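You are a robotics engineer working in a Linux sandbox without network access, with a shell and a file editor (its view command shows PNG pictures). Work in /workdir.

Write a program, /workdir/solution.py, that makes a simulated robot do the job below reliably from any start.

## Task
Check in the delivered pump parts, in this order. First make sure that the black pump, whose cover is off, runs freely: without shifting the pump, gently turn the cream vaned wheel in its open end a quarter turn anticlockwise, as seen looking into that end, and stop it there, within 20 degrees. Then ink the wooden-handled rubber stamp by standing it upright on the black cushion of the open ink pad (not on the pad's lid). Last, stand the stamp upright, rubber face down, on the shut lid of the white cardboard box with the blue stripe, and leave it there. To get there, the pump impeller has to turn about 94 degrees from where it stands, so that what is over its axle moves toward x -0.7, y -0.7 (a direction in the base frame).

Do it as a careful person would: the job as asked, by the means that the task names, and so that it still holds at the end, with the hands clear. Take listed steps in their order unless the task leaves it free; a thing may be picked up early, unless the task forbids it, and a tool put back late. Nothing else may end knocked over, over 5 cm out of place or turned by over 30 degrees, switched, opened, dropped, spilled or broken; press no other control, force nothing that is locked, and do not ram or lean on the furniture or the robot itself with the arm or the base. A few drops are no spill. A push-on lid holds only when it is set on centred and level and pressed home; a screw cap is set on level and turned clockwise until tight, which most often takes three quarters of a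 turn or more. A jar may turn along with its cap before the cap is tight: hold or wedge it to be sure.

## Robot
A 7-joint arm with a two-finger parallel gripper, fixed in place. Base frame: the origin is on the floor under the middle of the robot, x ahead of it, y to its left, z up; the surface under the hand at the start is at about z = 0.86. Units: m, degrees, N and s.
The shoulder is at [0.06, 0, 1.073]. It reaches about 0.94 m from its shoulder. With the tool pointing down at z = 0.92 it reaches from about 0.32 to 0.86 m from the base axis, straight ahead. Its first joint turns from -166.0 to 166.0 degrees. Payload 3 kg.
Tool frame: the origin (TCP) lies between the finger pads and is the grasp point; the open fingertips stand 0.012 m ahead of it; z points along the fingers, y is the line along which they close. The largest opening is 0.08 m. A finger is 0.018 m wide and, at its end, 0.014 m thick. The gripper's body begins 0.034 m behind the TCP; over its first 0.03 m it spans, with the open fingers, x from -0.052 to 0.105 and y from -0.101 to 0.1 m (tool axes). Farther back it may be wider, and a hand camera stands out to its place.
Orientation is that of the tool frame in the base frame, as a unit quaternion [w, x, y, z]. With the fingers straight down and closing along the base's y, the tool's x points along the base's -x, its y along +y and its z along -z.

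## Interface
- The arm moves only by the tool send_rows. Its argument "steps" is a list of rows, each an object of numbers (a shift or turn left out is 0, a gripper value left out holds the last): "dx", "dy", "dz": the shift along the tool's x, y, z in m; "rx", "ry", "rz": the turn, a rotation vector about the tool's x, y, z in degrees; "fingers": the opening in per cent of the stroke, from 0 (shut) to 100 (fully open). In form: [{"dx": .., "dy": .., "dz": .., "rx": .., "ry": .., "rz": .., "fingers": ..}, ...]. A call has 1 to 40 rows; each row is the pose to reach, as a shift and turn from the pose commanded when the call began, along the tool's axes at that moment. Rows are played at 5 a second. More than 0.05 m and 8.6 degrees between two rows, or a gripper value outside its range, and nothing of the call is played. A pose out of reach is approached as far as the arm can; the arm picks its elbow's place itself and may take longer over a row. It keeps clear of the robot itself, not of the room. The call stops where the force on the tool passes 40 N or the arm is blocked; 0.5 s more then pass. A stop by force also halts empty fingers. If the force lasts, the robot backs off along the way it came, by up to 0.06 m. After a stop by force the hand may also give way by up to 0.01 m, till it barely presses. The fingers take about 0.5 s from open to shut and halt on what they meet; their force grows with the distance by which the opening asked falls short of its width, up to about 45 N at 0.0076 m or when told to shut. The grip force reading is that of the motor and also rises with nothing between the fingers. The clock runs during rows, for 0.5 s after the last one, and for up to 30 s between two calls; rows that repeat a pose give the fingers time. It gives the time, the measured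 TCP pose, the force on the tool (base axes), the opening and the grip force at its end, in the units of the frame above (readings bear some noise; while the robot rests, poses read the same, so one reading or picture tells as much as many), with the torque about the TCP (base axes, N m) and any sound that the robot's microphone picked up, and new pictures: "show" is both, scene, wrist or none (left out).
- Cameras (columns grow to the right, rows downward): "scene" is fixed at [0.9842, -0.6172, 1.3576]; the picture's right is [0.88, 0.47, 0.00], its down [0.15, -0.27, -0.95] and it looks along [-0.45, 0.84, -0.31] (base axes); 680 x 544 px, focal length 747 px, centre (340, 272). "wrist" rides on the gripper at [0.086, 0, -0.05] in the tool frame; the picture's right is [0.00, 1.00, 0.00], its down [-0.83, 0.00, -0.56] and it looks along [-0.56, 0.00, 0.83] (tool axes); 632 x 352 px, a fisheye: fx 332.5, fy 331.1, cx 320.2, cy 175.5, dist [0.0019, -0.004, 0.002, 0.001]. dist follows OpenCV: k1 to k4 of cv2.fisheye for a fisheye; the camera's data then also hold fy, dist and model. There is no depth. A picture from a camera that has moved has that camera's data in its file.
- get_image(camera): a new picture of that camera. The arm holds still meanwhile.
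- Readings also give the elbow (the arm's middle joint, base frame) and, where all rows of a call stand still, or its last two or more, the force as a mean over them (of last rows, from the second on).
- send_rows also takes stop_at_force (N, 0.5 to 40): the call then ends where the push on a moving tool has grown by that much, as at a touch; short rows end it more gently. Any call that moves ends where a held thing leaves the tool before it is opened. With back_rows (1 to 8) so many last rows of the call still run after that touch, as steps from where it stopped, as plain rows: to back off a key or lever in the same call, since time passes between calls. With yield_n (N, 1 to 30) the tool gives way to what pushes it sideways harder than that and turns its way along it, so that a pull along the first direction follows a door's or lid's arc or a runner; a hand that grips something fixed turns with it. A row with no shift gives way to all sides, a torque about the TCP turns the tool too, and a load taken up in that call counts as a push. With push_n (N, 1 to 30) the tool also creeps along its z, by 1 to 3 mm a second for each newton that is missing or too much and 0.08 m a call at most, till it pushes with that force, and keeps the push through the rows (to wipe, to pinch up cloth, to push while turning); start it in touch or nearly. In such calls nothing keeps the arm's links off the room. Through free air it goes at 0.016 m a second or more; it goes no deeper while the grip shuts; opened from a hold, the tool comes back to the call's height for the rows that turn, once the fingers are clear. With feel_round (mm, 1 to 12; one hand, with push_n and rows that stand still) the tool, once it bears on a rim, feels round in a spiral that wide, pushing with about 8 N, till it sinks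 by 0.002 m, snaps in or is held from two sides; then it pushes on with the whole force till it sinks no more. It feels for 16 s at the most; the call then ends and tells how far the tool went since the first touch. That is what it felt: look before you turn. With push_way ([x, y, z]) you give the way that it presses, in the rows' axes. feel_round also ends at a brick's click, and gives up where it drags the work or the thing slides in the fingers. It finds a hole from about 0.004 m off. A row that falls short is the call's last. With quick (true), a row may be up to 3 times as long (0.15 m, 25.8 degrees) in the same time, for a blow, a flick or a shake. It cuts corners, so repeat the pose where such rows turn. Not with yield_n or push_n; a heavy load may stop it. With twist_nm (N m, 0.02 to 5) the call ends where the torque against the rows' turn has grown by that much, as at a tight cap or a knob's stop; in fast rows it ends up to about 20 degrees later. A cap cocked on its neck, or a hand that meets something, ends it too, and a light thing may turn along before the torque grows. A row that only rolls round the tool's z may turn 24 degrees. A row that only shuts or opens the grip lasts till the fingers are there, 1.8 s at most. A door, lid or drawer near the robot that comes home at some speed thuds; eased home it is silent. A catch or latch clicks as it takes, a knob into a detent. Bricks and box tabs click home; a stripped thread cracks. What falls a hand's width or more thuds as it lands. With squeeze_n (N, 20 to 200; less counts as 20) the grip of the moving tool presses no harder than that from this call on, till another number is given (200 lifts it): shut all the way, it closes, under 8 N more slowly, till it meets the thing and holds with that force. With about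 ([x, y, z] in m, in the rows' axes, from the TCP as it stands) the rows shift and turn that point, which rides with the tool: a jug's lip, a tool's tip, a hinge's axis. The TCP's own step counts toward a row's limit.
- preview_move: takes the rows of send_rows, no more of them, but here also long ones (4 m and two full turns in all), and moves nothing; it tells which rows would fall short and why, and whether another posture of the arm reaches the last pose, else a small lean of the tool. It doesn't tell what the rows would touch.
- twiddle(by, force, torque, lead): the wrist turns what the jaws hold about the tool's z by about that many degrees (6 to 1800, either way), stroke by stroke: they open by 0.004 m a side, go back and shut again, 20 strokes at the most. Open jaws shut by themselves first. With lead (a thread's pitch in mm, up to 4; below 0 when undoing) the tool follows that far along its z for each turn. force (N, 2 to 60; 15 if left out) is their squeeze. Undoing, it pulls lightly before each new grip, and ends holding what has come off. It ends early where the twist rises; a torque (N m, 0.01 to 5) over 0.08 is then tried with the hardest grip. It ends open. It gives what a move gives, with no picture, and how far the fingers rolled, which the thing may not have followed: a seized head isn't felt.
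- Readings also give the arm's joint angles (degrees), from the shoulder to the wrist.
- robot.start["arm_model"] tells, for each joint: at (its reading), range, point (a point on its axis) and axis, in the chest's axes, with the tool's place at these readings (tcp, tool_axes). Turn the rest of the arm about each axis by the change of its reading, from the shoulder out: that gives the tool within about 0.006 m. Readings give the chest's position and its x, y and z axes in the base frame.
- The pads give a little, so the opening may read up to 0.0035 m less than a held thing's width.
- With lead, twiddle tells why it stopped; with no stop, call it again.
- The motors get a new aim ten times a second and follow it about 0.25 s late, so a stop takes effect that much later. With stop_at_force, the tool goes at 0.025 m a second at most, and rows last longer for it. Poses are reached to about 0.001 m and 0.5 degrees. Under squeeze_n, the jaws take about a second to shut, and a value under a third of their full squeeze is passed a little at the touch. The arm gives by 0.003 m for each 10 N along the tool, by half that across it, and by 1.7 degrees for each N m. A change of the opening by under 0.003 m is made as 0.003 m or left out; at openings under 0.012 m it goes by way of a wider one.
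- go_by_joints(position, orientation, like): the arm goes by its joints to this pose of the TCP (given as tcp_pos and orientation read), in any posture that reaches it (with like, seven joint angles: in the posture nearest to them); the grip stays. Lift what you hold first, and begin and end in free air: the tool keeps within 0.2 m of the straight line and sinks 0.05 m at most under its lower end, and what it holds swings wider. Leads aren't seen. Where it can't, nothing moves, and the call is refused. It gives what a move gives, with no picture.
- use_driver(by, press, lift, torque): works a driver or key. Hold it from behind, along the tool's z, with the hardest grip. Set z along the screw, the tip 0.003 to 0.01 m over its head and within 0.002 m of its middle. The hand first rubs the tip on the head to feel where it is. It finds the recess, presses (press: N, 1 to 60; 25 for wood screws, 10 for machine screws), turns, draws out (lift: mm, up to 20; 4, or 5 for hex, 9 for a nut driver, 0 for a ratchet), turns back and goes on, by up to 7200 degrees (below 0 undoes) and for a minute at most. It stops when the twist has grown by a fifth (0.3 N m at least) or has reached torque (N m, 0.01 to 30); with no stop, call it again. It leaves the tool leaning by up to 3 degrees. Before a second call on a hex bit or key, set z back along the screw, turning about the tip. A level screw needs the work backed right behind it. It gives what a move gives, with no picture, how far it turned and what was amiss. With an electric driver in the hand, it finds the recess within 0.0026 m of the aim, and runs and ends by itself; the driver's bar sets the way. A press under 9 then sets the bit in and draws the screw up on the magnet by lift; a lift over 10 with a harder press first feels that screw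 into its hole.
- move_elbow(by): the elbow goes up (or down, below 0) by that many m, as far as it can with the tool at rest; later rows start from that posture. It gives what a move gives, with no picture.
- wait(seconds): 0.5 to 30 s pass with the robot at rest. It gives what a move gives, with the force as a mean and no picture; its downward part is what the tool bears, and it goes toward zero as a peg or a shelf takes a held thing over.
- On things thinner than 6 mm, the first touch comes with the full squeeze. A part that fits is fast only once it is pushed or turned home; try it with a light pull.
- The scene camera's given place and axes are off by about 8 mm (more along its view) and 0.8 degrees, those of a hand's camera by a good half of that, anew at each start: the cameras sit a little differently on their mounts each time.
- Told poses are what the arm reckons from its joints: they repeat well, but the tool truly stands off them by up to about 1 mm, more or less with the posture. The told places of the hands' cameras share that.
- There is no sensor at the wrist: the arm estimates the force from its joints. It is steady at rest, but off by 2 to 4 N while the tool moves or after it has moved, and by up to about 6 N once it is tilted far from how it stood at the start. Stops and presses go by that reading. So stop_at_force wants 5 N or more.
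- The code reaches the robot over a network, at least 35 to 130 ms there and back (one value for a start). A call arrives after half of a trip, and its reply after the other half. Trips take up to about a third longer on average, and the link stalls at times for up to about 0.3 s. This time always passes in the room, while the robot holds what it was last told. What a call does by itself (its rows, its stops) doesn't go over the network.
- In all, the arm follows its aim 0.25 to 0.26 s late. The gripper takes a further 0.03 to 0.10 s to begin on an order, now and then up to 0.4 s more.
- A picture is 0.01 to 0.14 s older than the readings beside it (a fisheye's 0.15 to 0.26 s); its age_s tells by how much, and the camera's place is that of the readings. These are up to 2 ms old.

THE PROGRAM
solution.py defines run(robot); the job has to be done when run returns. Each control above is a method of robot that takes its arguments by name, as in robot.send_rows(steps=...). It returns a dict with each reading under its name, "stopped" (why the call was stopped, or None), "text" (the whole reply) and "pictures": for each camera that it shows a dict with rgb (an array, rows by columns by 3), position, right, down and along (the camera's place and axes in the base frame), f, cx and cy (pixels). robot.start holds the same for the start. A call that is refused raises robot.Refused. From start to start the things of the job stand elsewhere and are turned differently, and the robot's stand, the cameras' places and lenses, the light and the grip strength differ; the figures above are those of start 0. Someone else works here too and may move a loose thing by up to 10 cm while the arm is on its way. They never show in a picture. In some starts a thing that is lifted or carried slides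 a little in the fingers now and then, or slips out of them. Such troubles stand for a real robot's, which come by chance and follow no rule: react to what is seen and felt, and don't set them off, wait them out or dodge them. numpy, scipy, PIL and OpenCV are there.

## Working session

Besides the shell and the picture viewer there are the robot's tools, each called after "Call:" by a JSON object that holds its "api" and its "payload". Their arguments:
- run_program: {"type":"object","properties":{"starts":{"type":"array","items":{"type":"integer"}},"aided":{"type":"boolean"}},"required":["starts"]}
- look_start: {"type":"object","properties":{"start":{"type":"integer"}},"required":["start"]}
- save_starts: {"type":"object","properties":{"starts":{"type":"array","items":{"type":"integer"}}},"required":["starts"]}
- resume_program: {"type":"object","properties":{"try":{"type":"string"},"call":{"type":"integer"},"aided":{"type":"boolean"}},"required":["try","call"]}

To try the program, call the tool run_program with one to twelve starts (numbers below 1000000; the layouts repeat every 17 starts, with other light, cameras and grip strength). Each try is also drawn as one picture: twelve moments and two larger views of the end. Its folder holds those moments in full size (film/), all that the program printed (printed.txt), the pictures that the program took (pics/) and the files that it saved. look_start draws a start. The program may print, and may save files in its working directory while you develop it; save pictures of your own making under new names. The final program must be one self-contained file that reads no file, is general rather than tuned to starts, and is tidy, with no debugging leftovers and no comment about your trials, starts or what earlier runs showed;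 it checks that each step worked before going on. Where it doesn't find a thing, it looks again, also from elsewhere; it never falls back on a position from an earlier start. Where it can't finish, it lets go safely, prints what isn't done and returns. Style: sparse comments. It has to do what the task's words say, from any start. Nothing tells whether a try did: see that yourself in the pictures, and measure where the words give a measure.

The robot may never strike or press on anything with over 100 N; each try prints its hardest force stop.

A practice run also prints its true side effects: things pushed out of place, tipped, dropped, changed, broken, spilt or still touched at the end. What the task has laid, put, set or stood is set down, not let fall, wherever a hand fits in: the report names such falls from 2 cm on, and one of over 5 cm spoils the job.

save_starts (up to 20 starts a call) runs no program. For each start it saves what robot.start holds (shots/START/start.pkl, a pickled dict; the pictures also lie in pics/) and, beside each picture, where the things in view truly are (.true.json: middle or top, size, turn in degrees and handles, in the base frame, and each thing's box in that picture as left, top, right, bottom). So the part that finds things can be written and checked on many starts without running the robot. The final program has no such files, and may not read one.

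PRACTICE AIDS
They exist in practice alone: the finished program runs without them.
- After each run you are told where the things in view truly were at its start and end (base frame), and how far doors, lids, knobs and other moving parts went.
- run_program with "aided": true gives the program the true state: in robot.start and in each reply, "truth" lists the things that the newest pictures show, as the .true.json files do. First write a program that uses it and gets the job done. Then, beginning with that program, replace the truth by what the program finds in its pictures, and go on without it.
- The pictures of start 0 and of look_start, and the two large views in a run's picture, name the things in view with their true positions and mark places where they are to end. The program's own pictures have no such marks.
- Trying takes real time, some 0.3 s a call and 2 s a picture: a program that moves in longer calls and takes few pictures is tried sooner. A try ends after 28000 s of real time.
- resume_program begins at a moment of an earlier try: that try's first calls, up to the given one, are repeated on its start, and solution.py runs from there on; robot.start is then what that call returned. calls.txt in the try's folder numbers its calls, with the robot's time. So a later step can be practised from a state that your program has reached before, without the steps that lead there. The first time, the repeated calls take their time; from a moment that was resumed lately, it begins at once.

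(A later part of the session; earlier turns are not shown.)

```bash
cd /workdir && cat dev/mk.sh && cat dev/act.py
```

```text
#!/bin/sh
cd /workdir/dev; cat see.py act.py > main.py
if [ "$1" = final ]; then cp main.py ../solution.py; else cat main.py tail.py $1 > ../solution.py; fi
python -c "import ast,sys; ast.parse(open('/workdir/solution.py').read())"; python -c "import main"
# ---------------------------------------------------------------- the arm

class Setback(Exception):
    """Something went amiss that another attempt may put right."""


class Stuck(Exception):
    """The job cannot go on."""


def hand(azimuth, lean=0.0):
    """Tool axes with the camera looking toward the azimuth and the fingers tipped that way by lean."""
    return turn(azimuth * UP) @ turn([0, 180 - lean, 0])


def camera_at(point, azimuth, lean=0.0):
    R = hand(azimuth, lean)
    return Pose(point - R @ CAMERA.p, R)


def easy_azimuth(point):
    """About the middle of the wrist's range over that point."""
    return bearing(point) + 20


def vantage(point, swing=0.0, height=0.25):
    azimuth = easy_azimuth(point) + swing
    return camera_at(point + height * (UP - 0.5 * heading(azimuth)), azimuth)


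def station(radius, azimuth, z, swing, lean):
    return Pose(radius * heading(azimuth) + z * UP, hand(azimuth + swing, lean))


STATIONS = [station(0.45, 35, 1.27, 0, 3), station(0.48, 35, 1.18, 60, 12), station(0.45, 60, 1.27, 0, 3),
            station(0.45, 10, 1.27, 0, 3), station(0.55, 35, 1.20, -30, 0), station(0.36, 45, 1.22, 0, -8),
            station(0.45, 95, 1.27, 0, 3), station(0.45, -30, 1.27, 0, 3)]
SAFE_HEIGHT = BENCH + 0.17


class Arm:
    def __init__(self, robot):
        self.robot, self.mount = robot, Mount()
        self.note(robot.start)

    def note(self, reply):
        w, x, y, z = reply["orientation"]
        self.pose = Pose(np.array(reply["tcp_pos"], float), Rotation.from_quat([x, y, z, w]).as_matrix())
        self.opening = reply["width"]
        return reply

    def row(self, pose):
        step = self.pose.inverse().times(pose)
        values = *step.p, *Rotation.from_matrix(step.R).as_rotvec(degrees=True)
        return dict(zip(("dx", "dy", "dz", "rx", "ry", "rz"), map(float, values)))

    def move(self, *poses, step=0.04, **options):
        """Go in straight lines through the poses; False if the move was stopped."""
        path = [self.pose]
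        for pose in poses:
            last = path[-1]
            count = int(max(np.linalg.norm(pose.p - last.p) / step, angle_between(last, pose) / 7.5)) + 1
            path += [last.toward(pose, k / count) for k in range(1, count + 1)]
        for k in range(1, len(path), 40):
            if self.note(self.robot.send_rows(steps=[self.row(pose) for pose in path[k:k + 40]], **options))["stopped"]:
                return False
        return True

    def travel(self, goal, height=SAFE_HEIGHT, step=0.04):
        """Rise to the height, swing about the base and come down on the goal."""
        ends = [pose.raised(max(height - pose.p[2], 0)) for pose in (self.pose, goal)]
        azimuths = [bearing(pose.p) for pose in ends]
        first, last = (level(0, 0, 0, -azimuth).times(pose) for azimuth, pose in zip(azimuths, ends))
        arc = [level(0, 0, 0, np.interp(share, (0, 1), azimuths)).times(first.toward(last, share))
               for share in np.linspace(0, 1, 2 + int(np.ptp(azimuths) / 15))]
        return self.move(*arc, goal, step=step)

    def creep(self, *poses, step=0.004):
        """Go gently through the poses; False if something keeps resisting."""
        for _ in range(3):
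            if self.move(*poses, step=step, stop_at_force=8):
                return True
            poses = poses[np.argmin([np.linalg.norm(pose.p - self.pose.p) for pose in poses]):]
        return False

    def grip(self, opening):
        self.note(self.robot.send_rows(steps=[{"fingers": 100 * opening / FULL_OPENING}] * 3))

    def look(self, pose=None):
        if pose is not None:
            self.travel(pose)
        self.note(self.robot.wait(seconds=0.6))
        return View(self.robot.get_image(camera="wrist")["pictures"]["wrist"], self.opening, self.mount)

    def search(self, name, spot, confirm, hint=None, stations=STATIONS):
        """Check the hint, then each sighting from one station after another, till one is confirmed."""
        sightings = (sighting for pose in stations for sighting in spot(self.look(pose)))
        for sighting in chain([] if hint is None else [hint], sightings):
            found = confirm(sighting)
            if found is not None:
                return found
        raise Stuck(f"the {name} is nowhere to be seen")


# ---------------------------------------------------------------- turning the impeller

QUARTER_TURN = 94.0
FINGER_CORNER = np.array([-0.009, 0.054, 0.012])
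FINGER_THICKNESS = 0.014
PUSH_RADIUS = 0.022
PUSH_DEPTH = 0.0028
VANE_RANGE = (87.0, 152.0)  # where a fingertip can push a vane between the studs of the cover


def measure_wheel(arm, wheel):
    """The wheel's exact pose from four near views, which also calibrate the camera; None if it is no wheel."""
    def look(place, swing, lean):
        return arm.look(camera_at(wheel.place(place), bearing(-wheel.R[:, 2]) + swing, lean))

    if abs(wrap(bearing(-wheel.R[:, 2]) - easy_azimuth(wheel.p))) > 110:
        return None
    views = [look([0, 0.18, 0.22], 0, 18)]
    calibrate(arm.mount, views)
    near = [seen for seen in spot_wheels(views[0]) if np.linalg.norm(seen.p - wheel.p) < 0.08]
    wheel = fit_wheel(views, near[0], 0.02, (8, 4, 2)) if near else None
    if wheel is None:
        return None
    views += [look([0.06, 0.10, 0.14], 23, 22), look([-0.06, 0.10, 0.14], -23, 22), look([0, 0.09, 0.14], 0, 25)]
    wheel = fit_wheel(views[1:], wheel, 0.01, (12, 6, 3, 2)) if calibrate(arm.mount, views) else None
    return None if wheel is None or vane_phase(views[-1], wheel) is None else wheel


class Impeller:
    """Turns the wheel with the outer corner of the open left finger, one vane at a time."""

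    def __init__(self, arm):
        self.arm = arm
        self.wheel = arm.search("pump's wheel", spot_wheels, lambda wheel: measure_wheel(arm, wheel),
                                stations=STATIONS[1:] + STATIONS[:1])
        self.turned, self.phase = 0.0, None

    def finger_at(self, right, up):
        R = hand(bearing(-self.wheel.R[:, 2]), 6)
        return Pose(self.wheel.place([right, up, PUSH_DEPTH]) - R @ FINGER_CORNER, R)

    def follow(self, pushed):
        """Read the vanes and add up how far they truly went; pushed must be well under their pitch."""
        for _ in range(3):
            view = self.arm.look()
            phase = vane_phase(view, fit_wheel([view], self.wheel, 0.002, (6, 3)) or self.wheel)
            if phase is not None:
                if self.phase is not None:
                    self.turned += pushed / 2 + wrap(phase - self.phase - pushed / 2, VANE_PITCH)
                self.phase = phase
                return
        raise Stuck("the vanes cannot be made out")

    def stroke(self):
        vane = VANE_RANGE[0] + (self.phase - VANE_RANGE[0]) % VANE_PITCH
        end = min(vane + QUARTER_TURN - self.turned, VANE_RANGE[1])
        up = PUSH_RADIUS * np.sin(np.radians(vane))
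        gap = up / np.tan(np.radians([vane, vane - VANE_PITCH]))
        right = min(gap.mean() - FINGER_THICKNESS / 2, gap[0] + 0.006)
        free = self.arm.creep(self.finger_at(right, 0.036), self.finger_at(right, up))
        for start, stop in pairwise(np.linspace(vane, end, 2 + int((end - vane) / 38))):
            if free:
                corners = ring(PUSH_RADIUS, 0.0, np.linspace(start, stop, 9) - 2.5)
                free = self.arm.creep(*(self.finger_at(*corner[:2]) for corner in corners))
                self.follow(stop - start)
        self.arm.creep(self.finger_at(self.wheel.local(self.arm.pose.place(FINGER_CORNER))[0], 0.036))
        self.follow(0)

    def turn(self):
        self.arm.move(self.finger_at(0, 0.06), self.finger_at(0, 0.04), step=0.02)
        self.follow(0)
        for _ in range(5):
            if self.turned < QUARTER_TURN - 10:
                self.stroke()
        self.arm.move(self.arm.pose.raised(0.08), step=0.02)
        if abs(self.turned - QUARTER_TURN) > 16:
            raise Stuck(f"the wheel has turned by {self.turned:.0f} degrees")
        print(f"The wheel runs freely and has turned by {self.turned:.0f} degrees.")


# ---------------------------------------------------------------- handling the stamp

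CARRY_HEIGHT = BENCH + BOX_HEIGHT + 0.02
HANDLE_OPENING = 0.056


class Stand(NamedTuple):
    """A thing to stand the stamp on: how it is found, and the middle and half size of its top."""
    name: str
    spot: Callable
    look: list
    top: np.ndarray
    half: np.ndarray

    def bears(self, pose, stamp):
        corners = pose.local(stamp.place(np.column_stack([SQUARE * STAMP_HALF, np.zeros(4)]))) - self.top
        return (tilt_of(stamp.R) < 12 and abs(corners[:, 2].mean()) < 0.007
                and np.all(np.abs(corners[:, :2]) < self.half + 0.002))

    def is_at(self, pose, view, stamp):
        middle = pose.p + self.top[2] * UP
        _, seen = match_print(view, view.clear_of(stamp), self.look, middle, 0.18, 0.004,
                              pose.yaw + np.arange(0, 360, 10))[0]
        return np.linalg.norm(seen.p - middle) < 0.009 and abs(wrap(seen.yaw - pose.yaw)) < 15


PAD = Stand("ink pad", spot_pads, PAD_PRINT, CUSHION, CUSHION_HALF)
BOX = Stand("box", spot_boxes, BOX_PRINT, np.zeros(3), BOX_HALF)
LEVELS = BENCH + np.array([0.0, CUSHION[2], BOX_HEIGHT])


class Stamper:
    def __init__(self, arm):
        self.arm = arm
        self.stamp = None  # its pose when last seen or set down
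        self.held = None  # its pose in the tool frame while it is gripped
        self.places = {}

    def stamp_now(self):
        return self.stamp if self.held is None else self.arm.pose.times(self.held)

    def measure_stamp(self, rough):
        middle = rough.place(STAMP_MIDDLE)
        first = self.arm.look(vantage(middle, -25, 0.22))
        for stamp in spot_stamps(first, middle)[:2]:
            second = self.arm.look(vantage(stamp.place(STAMP_MIDDLE), 35, 0.22))
            guesses = [stamp] + spot_stamps(second, stamp.place(STAMP_MIDDLE))[:1]
            score, stamp = max((fit_stamp([first, second], guess, FREE) for guess in guesses), key=merit)
            if score > 0.82:
                return stamp
        return None

    def find_stamp(self):
        self.stamp = self.arm.search("stamp", spot_stamps, self.measure_stamp, self.stamp)

    def find(self, stand):
        def spot(view):
            return stand.spot(view, self.stamp_now())

        def confirm(rough):
            return next(spot(self.arm.look(vantage(rough.p))), None)

        self.places[stand.name] = self.arm.search(stand.name, spot, confirm, self.places.get(stand.name))
        return self.places[stand.name]

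    def grip_azimuth(self, stand):
        """Share the turn of the wrist between here and the stand, and keep the fingers off the box."""
        azimuths = easy_azimuth(self.stamp.p) + np.arange(-60, 61, 10)
        cost = np.abs(azimuths - azimuths.mean() + self.swing(stand, self.stamp) / 2)
        box = self.places[BOX.name]
        if self.stamp.p[2] < box.p[2] - 0.02:
            for side in (-90, 90):
                fingers = box.local(self.stamp.p + ring(0.05, 0.0, azimuths + side))[:, :2]
                cost += 5000 * np.maximum(0.015 - (np.abs(fingers) - BOX_HALF).max(axis=1), 0)
        return azimuths[cost.argmin()]

    def swing(self, stand, stamp):
        """The least turn of the wrist that squares the stamp with the stand."""
        place = self.places[stand.name]
        return wrap(place.yaw - bearing(place.p) - stamp.yaw + bearing(stamp.p), 180)

    def recheck_stamp(self):
        """Refine the stamp's pose from where the hand is; tells how far off it was."""
        score, stamp = fit_stamp([self.arm.look()], self.stamp, SLIDING)
        if score < 0.8:
            raise Setback("the stamp is not where it was")
        shift, self.stamp = np.linalg.norm(stamp.p - self.stamp.p), stamp
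        return shift

    def pick_up(self, stand):
        x, y, z = self.stamp.p
        self.stamp = level(x, y, LEVELS[np.abs(LEVELS - z).argmin()], self.stamp.yaw)
        R = hand(self.grip_azimuth(stand))
        self.arm.travel(Pose(self.stamp.place(UNDER_KNOB), R).raised(0.06))
        self.arm.grip(HANDLE_OPENING)
        self.recheck_stamp()
        grasp = Pose(self.stamp.place(UNDER_KNOB), R)
        if not self.arm.creep(grasp.raised(0.05), grasp, step=0.005):
            raise Setback("something is in the way of the fingers")
        if self.recheck_stamp() > 0.004:
            raise Setback("the stamp has shifted")
        self.arm.grip(0)
        self.held = self.arm.pose.inverse().times(self.stamp)
        self.check_grip()

    def check_grip(self):
        if self.arm.opening < 0.008:
            self.stamp, self.held = self.stamp_now(), None
            self.stamp.p[2] = BENCH
            raise Setback("the stamp is not in the fingers")

    def see_held(self):
        """Look at how the stamp sits in the fingers; gives the picture."""
        view = self.arm.look()
        self.check_grip()
        x, y, z = self.arm.pose.R.T
        motions = [np.r_[0.002 * x, 0, 0, 0], np.r_[0.003 * z, 0, 0, 0], np.r_[0, 0, 0, 6 * y], np.r_[0, 0, 0, 6 * z]]
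        score, stamp = fit_stamp([view], self.stamp_now(), motions, self.held.local(np.zeros(3)))
        if score > 0.75:
            self.held = self.arm.pose.inverse().times(stamp)
        return view

    def hand_over(self, stand):
        """The tool's pose that stands the held stamp square in the middle of the stand."""
        place, stamp = self.places[stand.name], self.stamp_now()
        yaw = stamp.yaw - bearing(stamp.p) + bearing(place.p) + self.swing(stand, stamp)
        return level(*place.place(stand.top), yaw).times(self.held.inverse())

    def carry_over(self, goal):
        self.arm.travel(goal.raised(0.025), CARRY_HEIGHT + self.arm.pose.p[2] - self.stamp_now().p[2], step=0.02)

    def line_up(self, stand):
        """Bring the stamp just over the stand, following the stand if it is not where it was."""
        confirmed = False
        for _ in range(5):
            place = self.places[stand.name]
            self.carry_over(self.hand_over(stand))
            view = self.see_held()
            if confirmed or stand.is_at(place, view, self.stamp_now()):
                return
            found = self.find(stand)
            self.check_grip()
            confirmed = np.linalg.norm(found.p - place.p) < 0.005 and angle_between(found, place) < 5
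        raise Stuck(f"the stamp cannot be lined up with the {stand.name}")

    def lower(self, goal):
        """Go down till the stamp bears on something; False if it meets nothing at about the goal."""
        self.arm.move(goal.raised(0.025), goal.raised(0.01), step=0.005, stop_at_force=8)
        for _ in range(3):
            if self.arm.move(goal.raised(-0.01), step=0.002, stop_at_force=6):
                return False
            self.check_grip()
            if self.arm.pose.p[2] < goal.p[2] + 0.006:
                return True
        return False

    def release(self):
        self.stamp, self.held = self.stamp_now(), None
        self.arm.grip(HANDLE_OPENING)

    def withdraw(self):
        self.arm.move(Pose(self.arm.pose.place([0, 0, -0.07]), self.arm.pose.R), step=0.015)
        self.arm.grip(FULL_OPENING)

    def set_down(self, stand):
        for _ in range(3):
            self.line_up(stand)
            if self.lower(self.hand_over(stand)):
                self.release()
                return
            self.find(stand)
            self.check_grip()
        raise Stuck(f"the {stand.name} does not take the stamp's weight")

    def stand_on(self, stand):
        if not self.places:
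            self.find(BOX)
        for attempts_left in range(7, -1, -1):
            self.find_stamp()
            if stand.bears(self.find(stand), self.stamp):
                print(f"The stamp stands on the {stand.name}.")
                return
            if attempts_left:
                try:
                    self.pick_up(stand)
                    self.set_down(stand)
                except Setback as setback:
                    print(f"Trying again: {setback}.")
                    self.arm.grip(HANDLE_OPENING)
                self.withdraw()
        raise Stuck(f"the stamp does not come to stand on the {stand.name}")

    def let_go(self):
        """Put a held stamp back where it was taken from and get the hand clear."""
        if self.held is not None and self.arm.opening > 0.008:
            goal = self.stamp.times(self.held.inverse())
            self.carry_over(goal)
            self.arm.move(goal.raised(-0.01), step=0.002, stop_at_force=6)
            self.release()
        self.arm.move(self.arm.pose.raised(max(SAFE_HEIGHT + 0.05 - self.arm.pose.p[2], 0)), step=0.02)


def run(robot):
    arm = Arm(robot)
    stamper = Stamper(arm)
    steps = {"turning the pump's wheel": lambda: Impeller(arm).turn(),
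             "inking the stamp": lambda: stamper.stand_on(PAD),
             "standing the stamp on the box": lambda: stamper.stand_on(BOX)}
    for done, step in enumerate(steps.values()):
        try:
            step()
        except (Stuck, robot.Refused) as trouble:
            stamper.let_go()
            print(f"Stopped because {trouble}. Not done: {', '.join(list(steps)[done:])}.")
            return
```

```bash
cd /workdir && cat dev/see.py
```

```text
"""Turn the pump's impeller a quarter turn, ink the rubber stamp and stand it on the box."""
from functools import cached_property
from itertools import chain, pairwise, product
from typing import Callable, NamedTuple

import cv2
import numpy as np
from scipy.optimize import least_squares, minimize
from scipy.spatial.transform import Rotation

UP = np.array([0.0, 0.0, 1.0])
BENCH = 0.86
REACH = (0.25, 0.92)
FULL_OPENING = 0.08

AXLE_HEIGHT = 0.058
WHEEL_RADIUS = 0.028
VANE_HEIGHT = 0.0075
VANE_PITCH = 60.0

CUSHION = np.array([0.0, -0.036, 0.014])
CUSHION_HALF = np.array([0.048, 0.029])
PAD_HALF = np.array([0.0543, 0.0717])
BOX_HEIGHT = 0.055
BOX_HALF = np.array([0.056, 0.0465])

# The stamp's frame has its origin in the middle of the rubber face and x along the block.
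STAMP_HALF = np.array([0.030, 0.014])
STAMP_MIDDLE = np.array([0.0, 0.0, 0.035])
UNDER_KNOB = np.array([0.0, 0.0, 0.048])
KNOB = np.array([0.0, 0.0, 0.0625])


class Pose(NamedTuple):
    p: np.ndarray
    R: np.ndarray

    def place(self, points):
        return self.p + np.asarray(points) @ self.R.T

    def local(self, points):
        return (np.asarray(points) - self.p) @ self.R

    def times(self, other):
        return Pose(self.place(other.p), self.R @ other.R)

    def inverse(self):
        return Pose(-self.p @ self.R, self.R.T)

    def raised(self, height):
        return Pose(self.p + height * UP, self.R)

    def toward(self, other, share):
        way = Rotation.from_matrix(self.R.T @ other.R).as_rotvec(degrees=True)
        return Pose(self.p + share * (other.p - self.p), self.R @ turn(share * way))

    @property
    def yaw(self):
        return bearing(self.R[:, 0])


def unit(v):
    return v / (np.linalg.norm(v, axis=-1, keepdims=True) + 1e-12)


def bearing(v):
    return float(np.degrees(np.arctan2(v[1], v[0])))


def heading(degrees):
    return np.array([np.cos(np.radians(degrees)), np.sin(np.radians(degrees)), 0.0])


def turn(degrees):
    return Rotation.from_rotvec(degrees, degrees=True).as_matrix()


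def level(x, y, z, yaw):
    return Pose(np.array([x, y, z]), turn(yaw * UP))


def wrap(angle, period=360.0):
    return (angle + period / 2) % period - period / 2


def ramp(value, low, high):
    return np.clip((value - low) / (high - low), 0, 1)


def tilt_of(R):
    return float(np.degrees(np.arccos(np.clip(R[2, 2], -1, 1))))


def angle_between(a, b):
    return float(np.degrees(Rotation.from_matrix(a.R.T @ b.R).magnitude()))


def in_reach(points):
    radius = np.linalg.norm(points[..., :2], axis=-1)
    return (radius > REACH[0]) & (radius < REACH[1])


# ---------------------------------------------------------------- pictures

# The hand camera's nominal mount in the tool frame (columns: right, down, along).
CAMERA = Pose(np.array([0.0862, 0.0, -0.0508]),
              np.array([[0.0, -0.8269, -0.5624], [1.0, 0.0, 0.0], [0.0, -0.5624, 0.8269]]))


class Mount:
    """How the hand camera truly sits, relative to where it is told to be."""
    error = Pose(np.zeros(3), np.eye(3))


class View:
    """One picture of the hand camera, with its geometry and colour maps."""

    def __init__(self, picture, opening, mount):
        u, _, vt = np.linalg.svd(np.column_stack([picture[k] for k in ("right", "down", "along")]))
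        self.told = Pose(np.asarray(picture["position"], float), u @ vt)
        self.focal = np.array([picture["f"], picture["fy"]])
        self.centre = np.array([picture["cx"], picture["cy"]])
        self.bend = np.r_[np.asarray(picture["dist"], float)[::-1], 1.0]
        self.opening, self.mount = opening, mount
        rgb = cv2.GaussianBlur(np.asarray(picture["rgb"], np.float32), (0, 0), 0.7)
        light = rgb.mean(axis=2)
        low, high = np.percentile(light, [70, 95])
        self.rgb = rgb / np.median(rgb[(light >= low) & (light <= high)], axis=0)
        self.grey = self.rgb.mean(axis=2)

    @property
    def camera(self):
        return self.told.times(self.mount.error)

    def lens(self, q):
        side = np.hypot(q[..., 0], q[..., 1]) + 1e-12
        angle = np.arctan2(side, q[..., 2])
        return q[..., :2] * (angle * np.polyval(self.bend, angle ** 2) / side)[..., None] * self.focal + self.centre

    def pixels(self, points):
        return self.lens(self.camera.local(points))

    def tool_pixels(self, points, error):
        return self.lens(CAMERA.times(error).local(points))

    def hit(self, pixels, z):
        """Where the pixels' rays meet the level z."""
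        m = (np.asarray(pixels, float) - self.centre) / self.focal
        bent = np.linalg.norm(m, axis=-1, keepdims=True)
        angle = bent / np.polyval(self.bend, bent ** 2)
        ray = np.concatenate([unit(m) * np.sin(angle), np.cos(angle)], axis=-1) @ self.camera.R.T
        return self.camera.p + ray * (z - self.camera.p[2]) / np.minimum(ray[..., 2:], -1e-3)

    @staticmethod
    def read(image, pixels):
        flat = pixels.reshape(-1, 2).astype(np.float32)
        grid = np.pad(flat, ((0, -len(flat) % 1024), (0, 0))).reshape(-1, 1024, 2)
        values = cv2.remap(image, grid, None, cv2.INTER_LINEAR)
        return values.reshape(-1)[:len(flat)].reshape(pixels.shape[:-1])

    @cached_property
    def warmth(self):
        return (self.rgb[..., 0] - self.rgb[..., 2]) / (3 * self.grey + 0.08)

    @cached_property
    def wood(self):
        red, green, blue = np.moveaxis(self.rgb, 2, 0)
        hue = (green - blue) / np.maximum(red - blue, 0.02)
        strength = (red - blue) / (1.5 * self.grey + 0.6)
        return (ramp(strength, 0.08, 0.15) * ramp(hue, 0.15, 0.28) * ramp(hue, 0.80, 0.68)).astype(np.float32)

    @cached_property
    def clear(self):
        """1 where the fingers do not hide the room."""
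        mask = np.ones(self.grey.shape, np.float32)
        for side in (-1, 1):
            corners = [(x, side * (self.opening / 2 + y), z) for x in (-0.011, 0.011)
                       for y, z in ((-0.001, 0.012), (0.015, 0.012), (-0.001, -0.008), (0.028, -0.022), (0.01, -0.03))]
            outline = self.tool_pixels(corners, self.mount.error)
            cv2.fillConvexPoly(mask, cv2.convexHull(outline.astype(np.int32)), 0)
        return mask

    def clear_of(self, stamp):
        """As clear, but also 0 where the stamp hides the room."""
        mask = self.clear.copy()
        if stamp is not None:
            for outline, _ in stamp_outlines(self, stamp):
                cv2.fillConvexPoly(mask, cv2.convexHull(outline.astype(np.int32)), 0)
        return cv2.erode(mask, np.ones((7, 7), np.uint8))


def fit_edges(pairs, views, masks, guess, spread, reaches, tolerance=1.5, black=0.0):
    """Fit parameters so that pairs(x, view), the pixels (dark side, light side), straddle edges.

    Returns the parameters and, for each view, the share of visible points that lie on an edge.
    """
    x = guess = np.asarray(guess, float)

    def gaps(x, marks):
        return [((np.mean(pairs(x, view), axis=0) - spot) * normal).sum(axis=1)[found]
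                for view, (spot, normal, found, _) in zip(views, marks)]

    for reach in reaches:
        marks = []
        offsets = np.arange(-reach - 1, reach + 1.1, 0.5)
        for view, mask in zip(views, masks):
            dark, light = pairs(x, view)
            middle, normal = (dark + light) / 2, unit(light - dark)
            line = middle[:, None] + offsets[:, None] * normal[:, None]
            profile = np.maximum(view.read(view.grey, line), black)
            slope = profile[:, 2:] - profile[:, :-2]
            rows, k = np.arange(len(slope)), slope[:, 1:-1].argmax(axis=1) + 1
            before, peak, after = slope[rows, k - 1], slope[rows, k], slope[rows, k + 1]
            shift = np.clip((after - before) / (4 * peak - 2 * before - 2 * after + 1e-9), -0.5, 0.5)
            seen = view.read(mask, line).min(axis=1) > 0.99
            found = seen & (peak > 0.015 + 0.08 * profile[rows, k + 1])
            marks.append((middle + (offsets[k + 1] + shift / 2)[:, None] * normal, normal, found, seen))
        slack = max(0.6, reach / 4)

        def misfit(x):
            gap = np.concatenate(gaps(x, marks))
            return np.r_[np.sign(gap) * slack * np.sqrt(np.log1p((gap / slack) ** 2)), (x - guess) / spread]

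        x = least_squares(misfit, x, x_scale=spread, max_nfev=20).x
    return x, [np.sum(np.abs(gap) < tolerance) / max(mark[3].sum(), 0.3 * len(mark[3]))
               for gap, mark in zip(gaps(x, marks), marks)]


def calibrate(mount, views):
    """Find the camera's true mount from the outlines of the open finger pads; True if they fit."""
    pad_edges = [((0.0088, 0.0088, -0.0045), (0.0088, 0.0088, 0.0070), (0, 1, 0), 10),
                 ((0.0088, 0.0000, 0.0090), (0.0088, 0.0072, 0.0090), (0, 0, 1), 8),
                 ((-0.0088, 0.0008, -0.0059), (-0.0088, 0.0008, -0.0024), (0, -1, 0), 3),
                 ((-0.0088, 0.0020, -0.0066), (-0.0088, 0.0060, -0.0066), (0, 0, -1), 3)]
    points = np.vstack([np.linspace(a, b, n) for a, b, _, n in pad_edges]) + [0, 0.04, 0]
    outward = np.vstack([np.tile(way, (n, 1)) for _, _, way, n in pad_edges]) * 0.0009
    sides = np.array([np.vstack([half, half * [1, -1, 1]]) for half in (points - outward, points + outward)])

    steps = np.arange(-0.016, 0.0161, 0.001)
    shifts = np.stack(np.meshgrid(steps, steps, steps[::2]), axis=-1).reshape(-1, 1, 1, 3)
    pixels = views[0].lens(CAMERA.local(sides) - shifts)
    score = 0
    for view in views:
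        dark, light = np.moveaxis(view.read(view.grey, pixels), 1, 0)
        inside = view.read(np.ones_like(view.grey), pixels).min(axis=1) > 0.99
        score += (inside * np.clip((light - dark) / (light + dark + 0.05), -0.1, 0.3)).sum(axis=1)
    guess = np.r_[shifts[np.argmax(score)].ravel(), 0]
    x, shares = fit_edges(lambda x, view: view.tool_pixels(sides, Pose(x[:3], turn(x[3] * UP))), views,
                          [np.ones_like(view.grey) for view in views], guess, np.array([0.005] * 3 + [0.5]), (4, 2))
    if max(shares) < 0.75:
        return False
    mount.error = Pose(x[:3], turn(x[3] * UP))
    return True


# ---------------------------------------------------------------- the impeller

def wheel_pose(x, y, z, facing):
    """The wheel's frame: origin in the middle of its disc, x to the viewer's right, y up, z along the axle."""
    return Pose(np.array([x, y, z]), np.column_stack([heading(facing + 90), UP, heading(facing)]))


def ring(radius, depth, degrees):
    a = np.radians(degrees)
    return np.stack(np.broadcast_arrays(radius * np.cos(a), radius * np.sin(a), depth), axis=-1)


def spot_wheels(view):
    """Rough poses of a light disc within the black mouth of the pump: the best one, if any."""
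    shade = np.log(view.grey + 0.05)
    blobs = cv2.GaussianBlur(shade, (0, 0), 4) - cv2.GaussianBlur(shade, (0, 0), 22)
    rows, columns = np.nonzero((blobs > 0.15)[::3, ::3] & (view.clear > 0)[::3, ::3])
    centres = view.hit(3 * np.column_stack([columns, rows]), BENCH + AXLE_HEIGHT)
    centres = centres[in_reach(centres)]
    around = np.arange(0, 360, 20)
    disc = np.vstack([ring(0.011, 0.002, around[::2]), ring(0.021, 0.002, around)])
    mouth = np.vstack([ring(0.034, -0.002, around), ring(0.040, -0.002, around), ring(0.044, -0.03, around[2:8])])
    best = (0.25, [])
    for facing in range(0, 360, 15):
        at = centres[unit(view.camera.p - centres) @ heading(facing) > 0.35]
        if len(at):
            axes = wheel_pose(0, 0, 0, facing).R
            inner, outer = (view.pixels(at[:, None] + points @ axes.T) for points in (disc, mouth))
            light = np.percentile(view.read(view.grey, inner), 20, axis=1)
            around_it = np.where(view.read(view.clear, outer) > 0.99, view.read(view.grey, outer), 0.6)
            dark = np.minimum(around_it, 0.6).mean(axis=1)
            score = (np.minimum(light, 0.6) - dark) / (np.minimum(light, 0.6) + dark)
            if score.max() > best[0]:
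                best = (score.max(), [wheel_pose(*at[score.argmax()], facing)])
    return best[1]


def fit_wheel(views, wheel, spread, reaches):
    """Refine the wheel's pose on the rim of its disc; None if any view does not bear it out."""
    around = np.arange(0, 360, 5)
    outward = ring(1.0, 0.0, around)

    def pairs(x, view):
        pose = wheel_pose(*x)
        # Where the rim's own side is in sight, its rear edge makes the outline.
        rear = outward @ wheel.local(view.camera.p) > WHEEL_RADIUS
        rim = WHEEL_RADIUS * outward - np.outer(rear, [0, 0, 0.0012])
        return view.pixels(pose.place([rim + 0.001 * outward, rim - 0.001 * outward]))

    x, shares = fit_edges(pairs, views, [view.clear for view in views], [*wheel.p, bearing(wheel.R[:, 2])],
                          np.array([spread, spread, spread / 4, spread * 700]), reaches)
    return wheel_pose(*x) if min(shares) > 0.55 else None


def vane_phase(view, wheel):
    """The angle of the vanes, anticlockwise from the right and within one pitch; None if unclear."""
    phases = np.arange(0, VANE_PITCH, 0.5)
    angles = (phases[:, None] + np.arange(0, 360, VANE_PITCH))[..., None]
    crest = ring(np.linspace(0.009, 0.023, 10), VANE_HEIGHT, angles)
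    across = ring(0.002, 0.0, angles + 90)
    pixels = view.pixels(wheel.place([crest - across, crest, crest + across]))
    left, top, right = view.read(view.grey, pixels)
    seen = view.read(view.clear, pixels).min(axis=0) > 0.99
    ridge = np.clip((2 * top - left - right - 0.5 * np.abs(left - right)) / (2 * top + 0.02), -0.1, 0.2)
    score = (ridge * seen).sum(axis=(1, 2)) / np.maximum(seen.sum(axis=(1, 2)), 20)
    return phases[score.argmax()] if score.max() > 0.07 else None


# ---------------------------------------------------------------- the ink pad and the box

# Prints seen from above: rectangles (x0, x1, y0, y1) with their (lightness, warmth), later ones on top.
PAD_PRINT = [((-0.066, 0.066, -0.083, 0.083), (0.90, 0)),
             ((-0.054, 0.054, -0.071, 0.071), (0.15, 0)),
             ((-0.048, 0.048, -0.065, -0.007), (0.18, 0)),
             ((-0.049, 0.049, 0.006, 0.066), (0.35, 0))]
BOX_PRINT = [((-0.055, 0.055, -0.047, 0.043), (0.50, 0.10)),
             ((-0.050, 0.050, -0.047, 0.043), (0.90, 0.02)),
             ((-0.043, 0.043, -0.027, 0.036), (0.95, 0.05)),
             ((-0.037, 0.037, -0.023, -0.008), (0.80, 0.05)),
             ((-0.033, 0.033, 0.002, 0.009), (0.62, 0.00)),
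             ((-0.037, 0.037, 0.014, 0.027), (0.80, 0.03)),
             ((-0.018, 0.018, 0.016, 0.024), (0.65, 0.28)),
             ((-0.043, 0.043, -0.0385, -0.0265), (0.36, -0.16)),
             ((0.006, 0.039, -0.035, -0.030), (0.60, -0.04))]


def match_print(view, mask, patches, middle, span, cell, yaws):
    """Masked correlation of a flat print with the picture; the best (score, pose) for each yaw."""
    steps = np.arange(-span, span + cell / 2, cell)
    ground = middle + np.stack(np.broadcast_arrays(steps[None, :], steps[:, None], 0.0), axis=-1)
    pixels = view.pixels(ground)
    seen = (view.read(mask, pixels) > 0.99).astype(np.float32)
    blur = max(0.1, 0.4 * cell * view.focal[0] / max(view.camera.p[2] - middle[2], 0.1))
    layers = [seen * view.read(cv2.GaussianBlur(image, (0, 0), blur), pixels)
              for image in (np.minimum(view.grey, 1.1), 2 * view.warmth)]
    energy = layers[0] ** 2 + layers[1] ** 2
    half = int(np.hypot(*patches[0][0][::2]) / cell) + 2
    fine = (np.arange(3 * (2 * half + 1)) - 3 * half - 1) * cell / 3
    grid = np.stack(np.broadcast_arrays(fine[None, :], fine[:, None], 0.0), axis=-1)

    def slide(image, kernel):
        return cv2.filter2D(image, -1, kernel, borderType=cv2.BORDER_CONSTANT)

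    results = []
    for yaw in yaws:
        x, y, _ = np.moveaxis(grid @ turn(yaw * UP), -1, 0)
        paint = np.zeros(x.shape + (3,), np.float32)
        for (x0, x1, y0, y1), (lightness, warmth) in patches:
            paint[(x > x0) & (x < x1) & (y > y0) & (y < y1)] = (1, lightness, 2 * warmth)
        cover, *inks = cv2.split(cv2.resize(paint, (2 * half + 1,) * 2, interpolation=cv2.INTER_AREA))
        count = slide(seen, cover) + 1e-3
        cross, spread = 0, slide(energy, cover)
        own = slide(seen, (inks[0] ** 2 + inks[1] ** 2) / (cover + 1e-6))
        for layer, ink in zip(layers, inks):
            layer_sum, ink_sum = slide(layer, cover), slide(seen, ink)
            cross += slide(layer, ink) - layer_sum * ink_sum / count
            spread -= layer_sum ** 2 / count
            own -= ink_sum ** 2 / count
        floor = 0.01 * count
        score = cross / np.sqrt(np.maximum(spread, floor) * np.maximum(own, floor))
        score *= ramp(count / cover.sum(), 0.2, 0.45) * in_reach(ground)
        best = np.unravel_index(score.argmax(), score.shape)
        results.append((float(score[best]), level(*ground[best], yaw)))
    return sorted(results, key=lambda result: -result[0])


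def search_print(view, mask, patches, z):
    """The distinct best places of a print anywhere in the picture."""
    middle = view.hit(view.centre, z)
    span = min(0.6, 1.6 * (view.camera.p[2] - z))
    places = []
    for _, pose in match_print(view, mask, patches, middle, span, 0.005, range(0, 360, 10)):
        if all(np.linalg.norm(pose.p - other.p) > 0.03 or abs(wrap(pose.yaw - other.yaw)) > 45 for other in places):
            places.append(pose)
    return places[:4]


def fit_box(view, box, stamp):
    """The box's lid, if it is at about that pose; else None."""
    score, box = match_print(view, view.clear_of(stamp), BOX_PRINT, box.p, 0.088, 0.002,
                             box.yaw + np.arange(-8, 9, 2))[0]
    return box if score > 0.62 else None


def spot_boxes(view, stamp):
    places = search_print(view, view.clear_of(stamp), BOX_PRINT, BENCH + BOX_HEIGHT)
    return filter(None, (fit_box(view, place, stamp) for place in places))


def fit_pad(view, pad, stamp):
    """The ink pad, if it is at about that pose; else None. Its origin is under the hinge, the lid toward +y."""
    eye = pad.local(view.camera.p)
    along = np.linspace(0.1, 0.9, 12)[:, None]
    points, outward = [], []
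    for end, height in ((-1, 0.015), (1, 0.0065)):
        sides = [((-1, 0), (-1, end), (-1, 0)), ((1, 0), (1, end), (1, 0)), ((-1, end), (1, end), (0, end))]
        for a, b, normal in sides:
            line = (a + along * np.subtract(b, a)) * PAD_HALF
            wall_in_sight = (eye[:2] - line[0]) @ normal > 0
            points.append(np.column_stack([line, np.full(len(line), 0.0 if wall_in_sight else height)]))
            outward.append(np.tile((*normal, 0), (len(line), 1)) * 0.001)
    points, outward = np.vstack(points), np.vstack(outward)
    sides = np.array([points - outward, points + outward])
    tolerance = max(1.5, 0.002 * view.focal[0] / np.linalg.norm(eye))
    x, shares = fit_edges(lambda x, _: view.pixels(level(x[0], x[1], BENCH, x[2]).place(sides)), [view],
                          [view.clear_of(stamp)], [*pad.p[:2], pad.yaw], np.array([0.01, 0.01, 5.0]),
                          np.round(tolerance * np.array([6, 3, 2])), tolerance, black=0.3)
    return level(x[0], x[1], BENCH, x[2]) if shares[0] > 0.75 else None


def cushion_contrast(view, pad, stamp):
    """How much darker the half taken for the cushion is than the lid (log ratio); 0 if either is hidden."""
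    x, y = np.meshgrid(np.linspace(-0.044, 0.044, 24), np.linspace(0.011, 0.061, 14))
    mask, shades = view.clear_of(stamp), []
    for end, height in ((-1, CUSHION[2]), (1, 0.002)):
        pixels = view.pixels(pad.place(np.stack([x, end * y, np.full(x.shape, height)], axis=-1)))
        seen = (view.read(mask, pixels) > 0.99) & (view.read(view.wood, pixels) < 0.2)
        if seen.mean() < 0.08:
            return 0.0
        shades.append(np.median(view.read(view.grey, pixels)[seen]))
    return float(np.log(shades[1] / shades[0]))


def spot_pads(view, stamp):
    places = search_print(view, view.clear_of(stamp) * (view.wood < 0.3), PAD_PRINT, BENCH + CUSHION[2])
    pads = filter(None, (fit_pad(view, level(*place.p[:2], BENCH, place.yaw), stamp) for place in places))
    return (pad for pad in pads if cushion_contrast(view, pad, stamp) > 0.25)


# ---------------------------------------------------------------- the stamp

HANDLE = np.array([(0.0623, 0.0153), (0.056, 0.0136), (0.0368, 0.0065), (0.022, 0.008)])  # balls: height, radius
BLOCK = np.array([(0.0, 0.0288, 0.0127), (0.0048, 0.030, 0.0139), (0.0168, 0.030, 0.0139)])  # height, half sizes
CIRCLE = ring(1.0, 0.0, np.arange(0, 360, 20))[:, :2]
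SQUARE = np.array([(1, -1), (1, 1), (-1, 1), (-1, -1)])


def stamp_outlines(view, stamp):
    """The stamp's convex parts in the picture, back to front, as (pixels, "wood" | "side" | "rubber")."""
    eye = stamp.local(view.camera.p)
    balls = np.outer(HANDLE[:, 0], UP)
    sight = unit(balls - eye)
    across = unit(np.cross(sight, [0.31, 0.17, 0.93]))
    circles = balls[:, None] + HANDLE[:, 1, None, None] * (CIRCLE @ np.stack([across, np.cross(sight, across)], axis=1))
    corners = np.array([np.column_stack([SQUARE * half, np.full(4, z)]) for z, *half in BLOCK])
    circles, (face, low, high) = view.pixels(stamp.place(circles)), view.pixels(stamp.place(corners))
    handle = [(np.vstack(circles[:3]), "wood"), (np.vstack(circles[2:]), "wood")]
    block, rubber = [(np.vstack([low, high]), "side")], [(np.vstack([face, low]), "rubber")]
    if eye[2] > BLOCK[2, 0]:
        return rubber + block + [(high, "wood")] + handle
    return handle + block + rubber


def stamp_score(view, stamp):
    """About 1 where the stamp's outline covers wood and has none around it. A side may bear a label."""
    outlines = stamp_outlines(view, stamp)
    corners = np.vstack([outline for outline, _ in outlines])
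    margin = max(3, int(0.1 * np.ptp(corners, axis=0).max()))
    low = np.maximum(corners.min(axis=0).astype(int) - margin, 0)
    high = np.minimum(corners.max(axis=0).astype(int) + margin, view.grey.shape[::-1])
    if np.any(high - low < 4):
        return 0.0
    window = np.s_[low[1]:high[1], low[0]:high[0]]
    clear, wood = view.clear[window], view.wood[window]
    zoom = 2 if max(wood.shape) > 90 else 4
    paint = np.zeros((zoom * wood.shape[0], zoom * wood.shape[1], 3), np.uint8)
    for outline, kind in outlines:
        hull = cv2.convexHull(np.round(16 * (zoom * (outline - low + 0.5) - 0.5)).astype(np.int32))
        cv2.fillConvexPoly(paint, hull, {"wood": (255, 255, 0), "side": (255, 80, 0), "rubber": (0, 0, 255)}[kind], shift=4)
    maybe, surely, rubber = cv2.split(cv2.resize(paint, wood.shape[::-1], interpolation=cv2.INTER_AREA) / np.float32(255))
    near = cv2.dilate(maybe + rubber, np.ones((2 * margin - 1,) * 2, np.uint8))
    agree = np.sum(clear * np.minimum(wood, maybe))
    differ = np.sum(clear * (np.maximum(surely - wood, 0) + near * np.maximum(wood - maybe, 0)
                             + rubber * ramp(view.grey[window], 0.4, 0.7)))
    hidden = 1 - np.sum(clear * maybe) / (cv2.contourArea(cv2.convexHull(corners.astype(np.float32))) + 1)
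    return float(agree / (agree + differ + 1) * ramp(hidden, 0.85, 0.6))


def fit_stamp(views, stamp, motions, pivot=STAMP_MIDDLE):
    """Refine the stamp's pose. Each motion is a step (shift in m, turn in degrees) that it is free to make."""
    motions, centre = np.asarray(motions, float), stamp.place(pivot)

    def moved(x):
        step = x @ motions
        R = turn(step[3:]) @ stamp.R
        return Pose(centre + step[:3] - R @ pivot, R)

    x = np.zeros(len(motions))
    for size in (1.0, 0.3):
        fit = minimize(lambda x: -np.mean([stamp_score(view, moved(x)) for view in views]), x, method="Nelder-Mead",
                       options={"initial_simplex": x + size * np.vstack([np.zeros(len(x)), np.eye(len(x))]),
                                "xatol": 0.04, "fatol": 0.001, "maxfev": 70 * len(x)})
        x = fit.x
    return min(stamp_score(view, moved(x)) for view in views), moved(x)


FREE = np.diag([0.004, 0.004, 0.004, 8.0, 8.0, 8.0])
SLIDING = FREE[[0, 1, 5]]

# The ways it can rest: on its rubber, on a long side, on an end; each with the height of its middle.
RESTS = [(np.eye(3), 0.035), (turn([90, 0, 0]), 0.016), (turn([0, 109, 0]), 0.0245)]


def spot_stamps(view, near=None):
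    """Likely poses of the stamp at rest on the bench or at the box's height, best first."""
    solid = (view.wood * view.clear > 0.5).astype(np.uint8)
    _, _, stats, centres = cv2.connectedComponentsWithStats(cv2.morphologyEx(solid, cv2.MORPH_CLOSE, np.ones((3, 3))))
    fits = []
    for area, centre in zip(stats[1:, cv2.CC_STAT_AREA], centres[1:]):
        rough = view.hit(centre, BENCH + 0.05)
        size = area * (np.linalg.norm(rough - view.camera.p) / view.focal[0]) ** 2
        if not (in_reach(rough) and 0.0004 < size < 0.006):
            continue
        if near is not None and np.linalg.norm((rough - near)[:2]) > 0.16:
            continue
        guesses = []
        for floor, (R, height) in product((BENCH + 0.005, BENCH + BOX_HEIGHT), RESTS):
            middle = view.hit(centre, floor + height)
            poses = [Pose(middle - spin @ STAMP_MIDDLE, spin) for spin in turn(np.outer(range(0, 360, 20), UP)) @ R]
            guesses.append(max(poses, key=lambda pose: stamp_score(view, pose)))
        fits.append(max((fit_stamp([view], pose, SLIDING) for pose in guesses), key=merit))
    return [pose for score, pose in sorted(fits, key=merit, reverse=True) if score > 0.72]


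def merit(fit):
    """Wooden blocks and sticks pass more easily for a lying stamp than for a standing one."""
    score, stamp = fit
    return score - 0.06 * (tilt_of(stamp.R) > 45)
```

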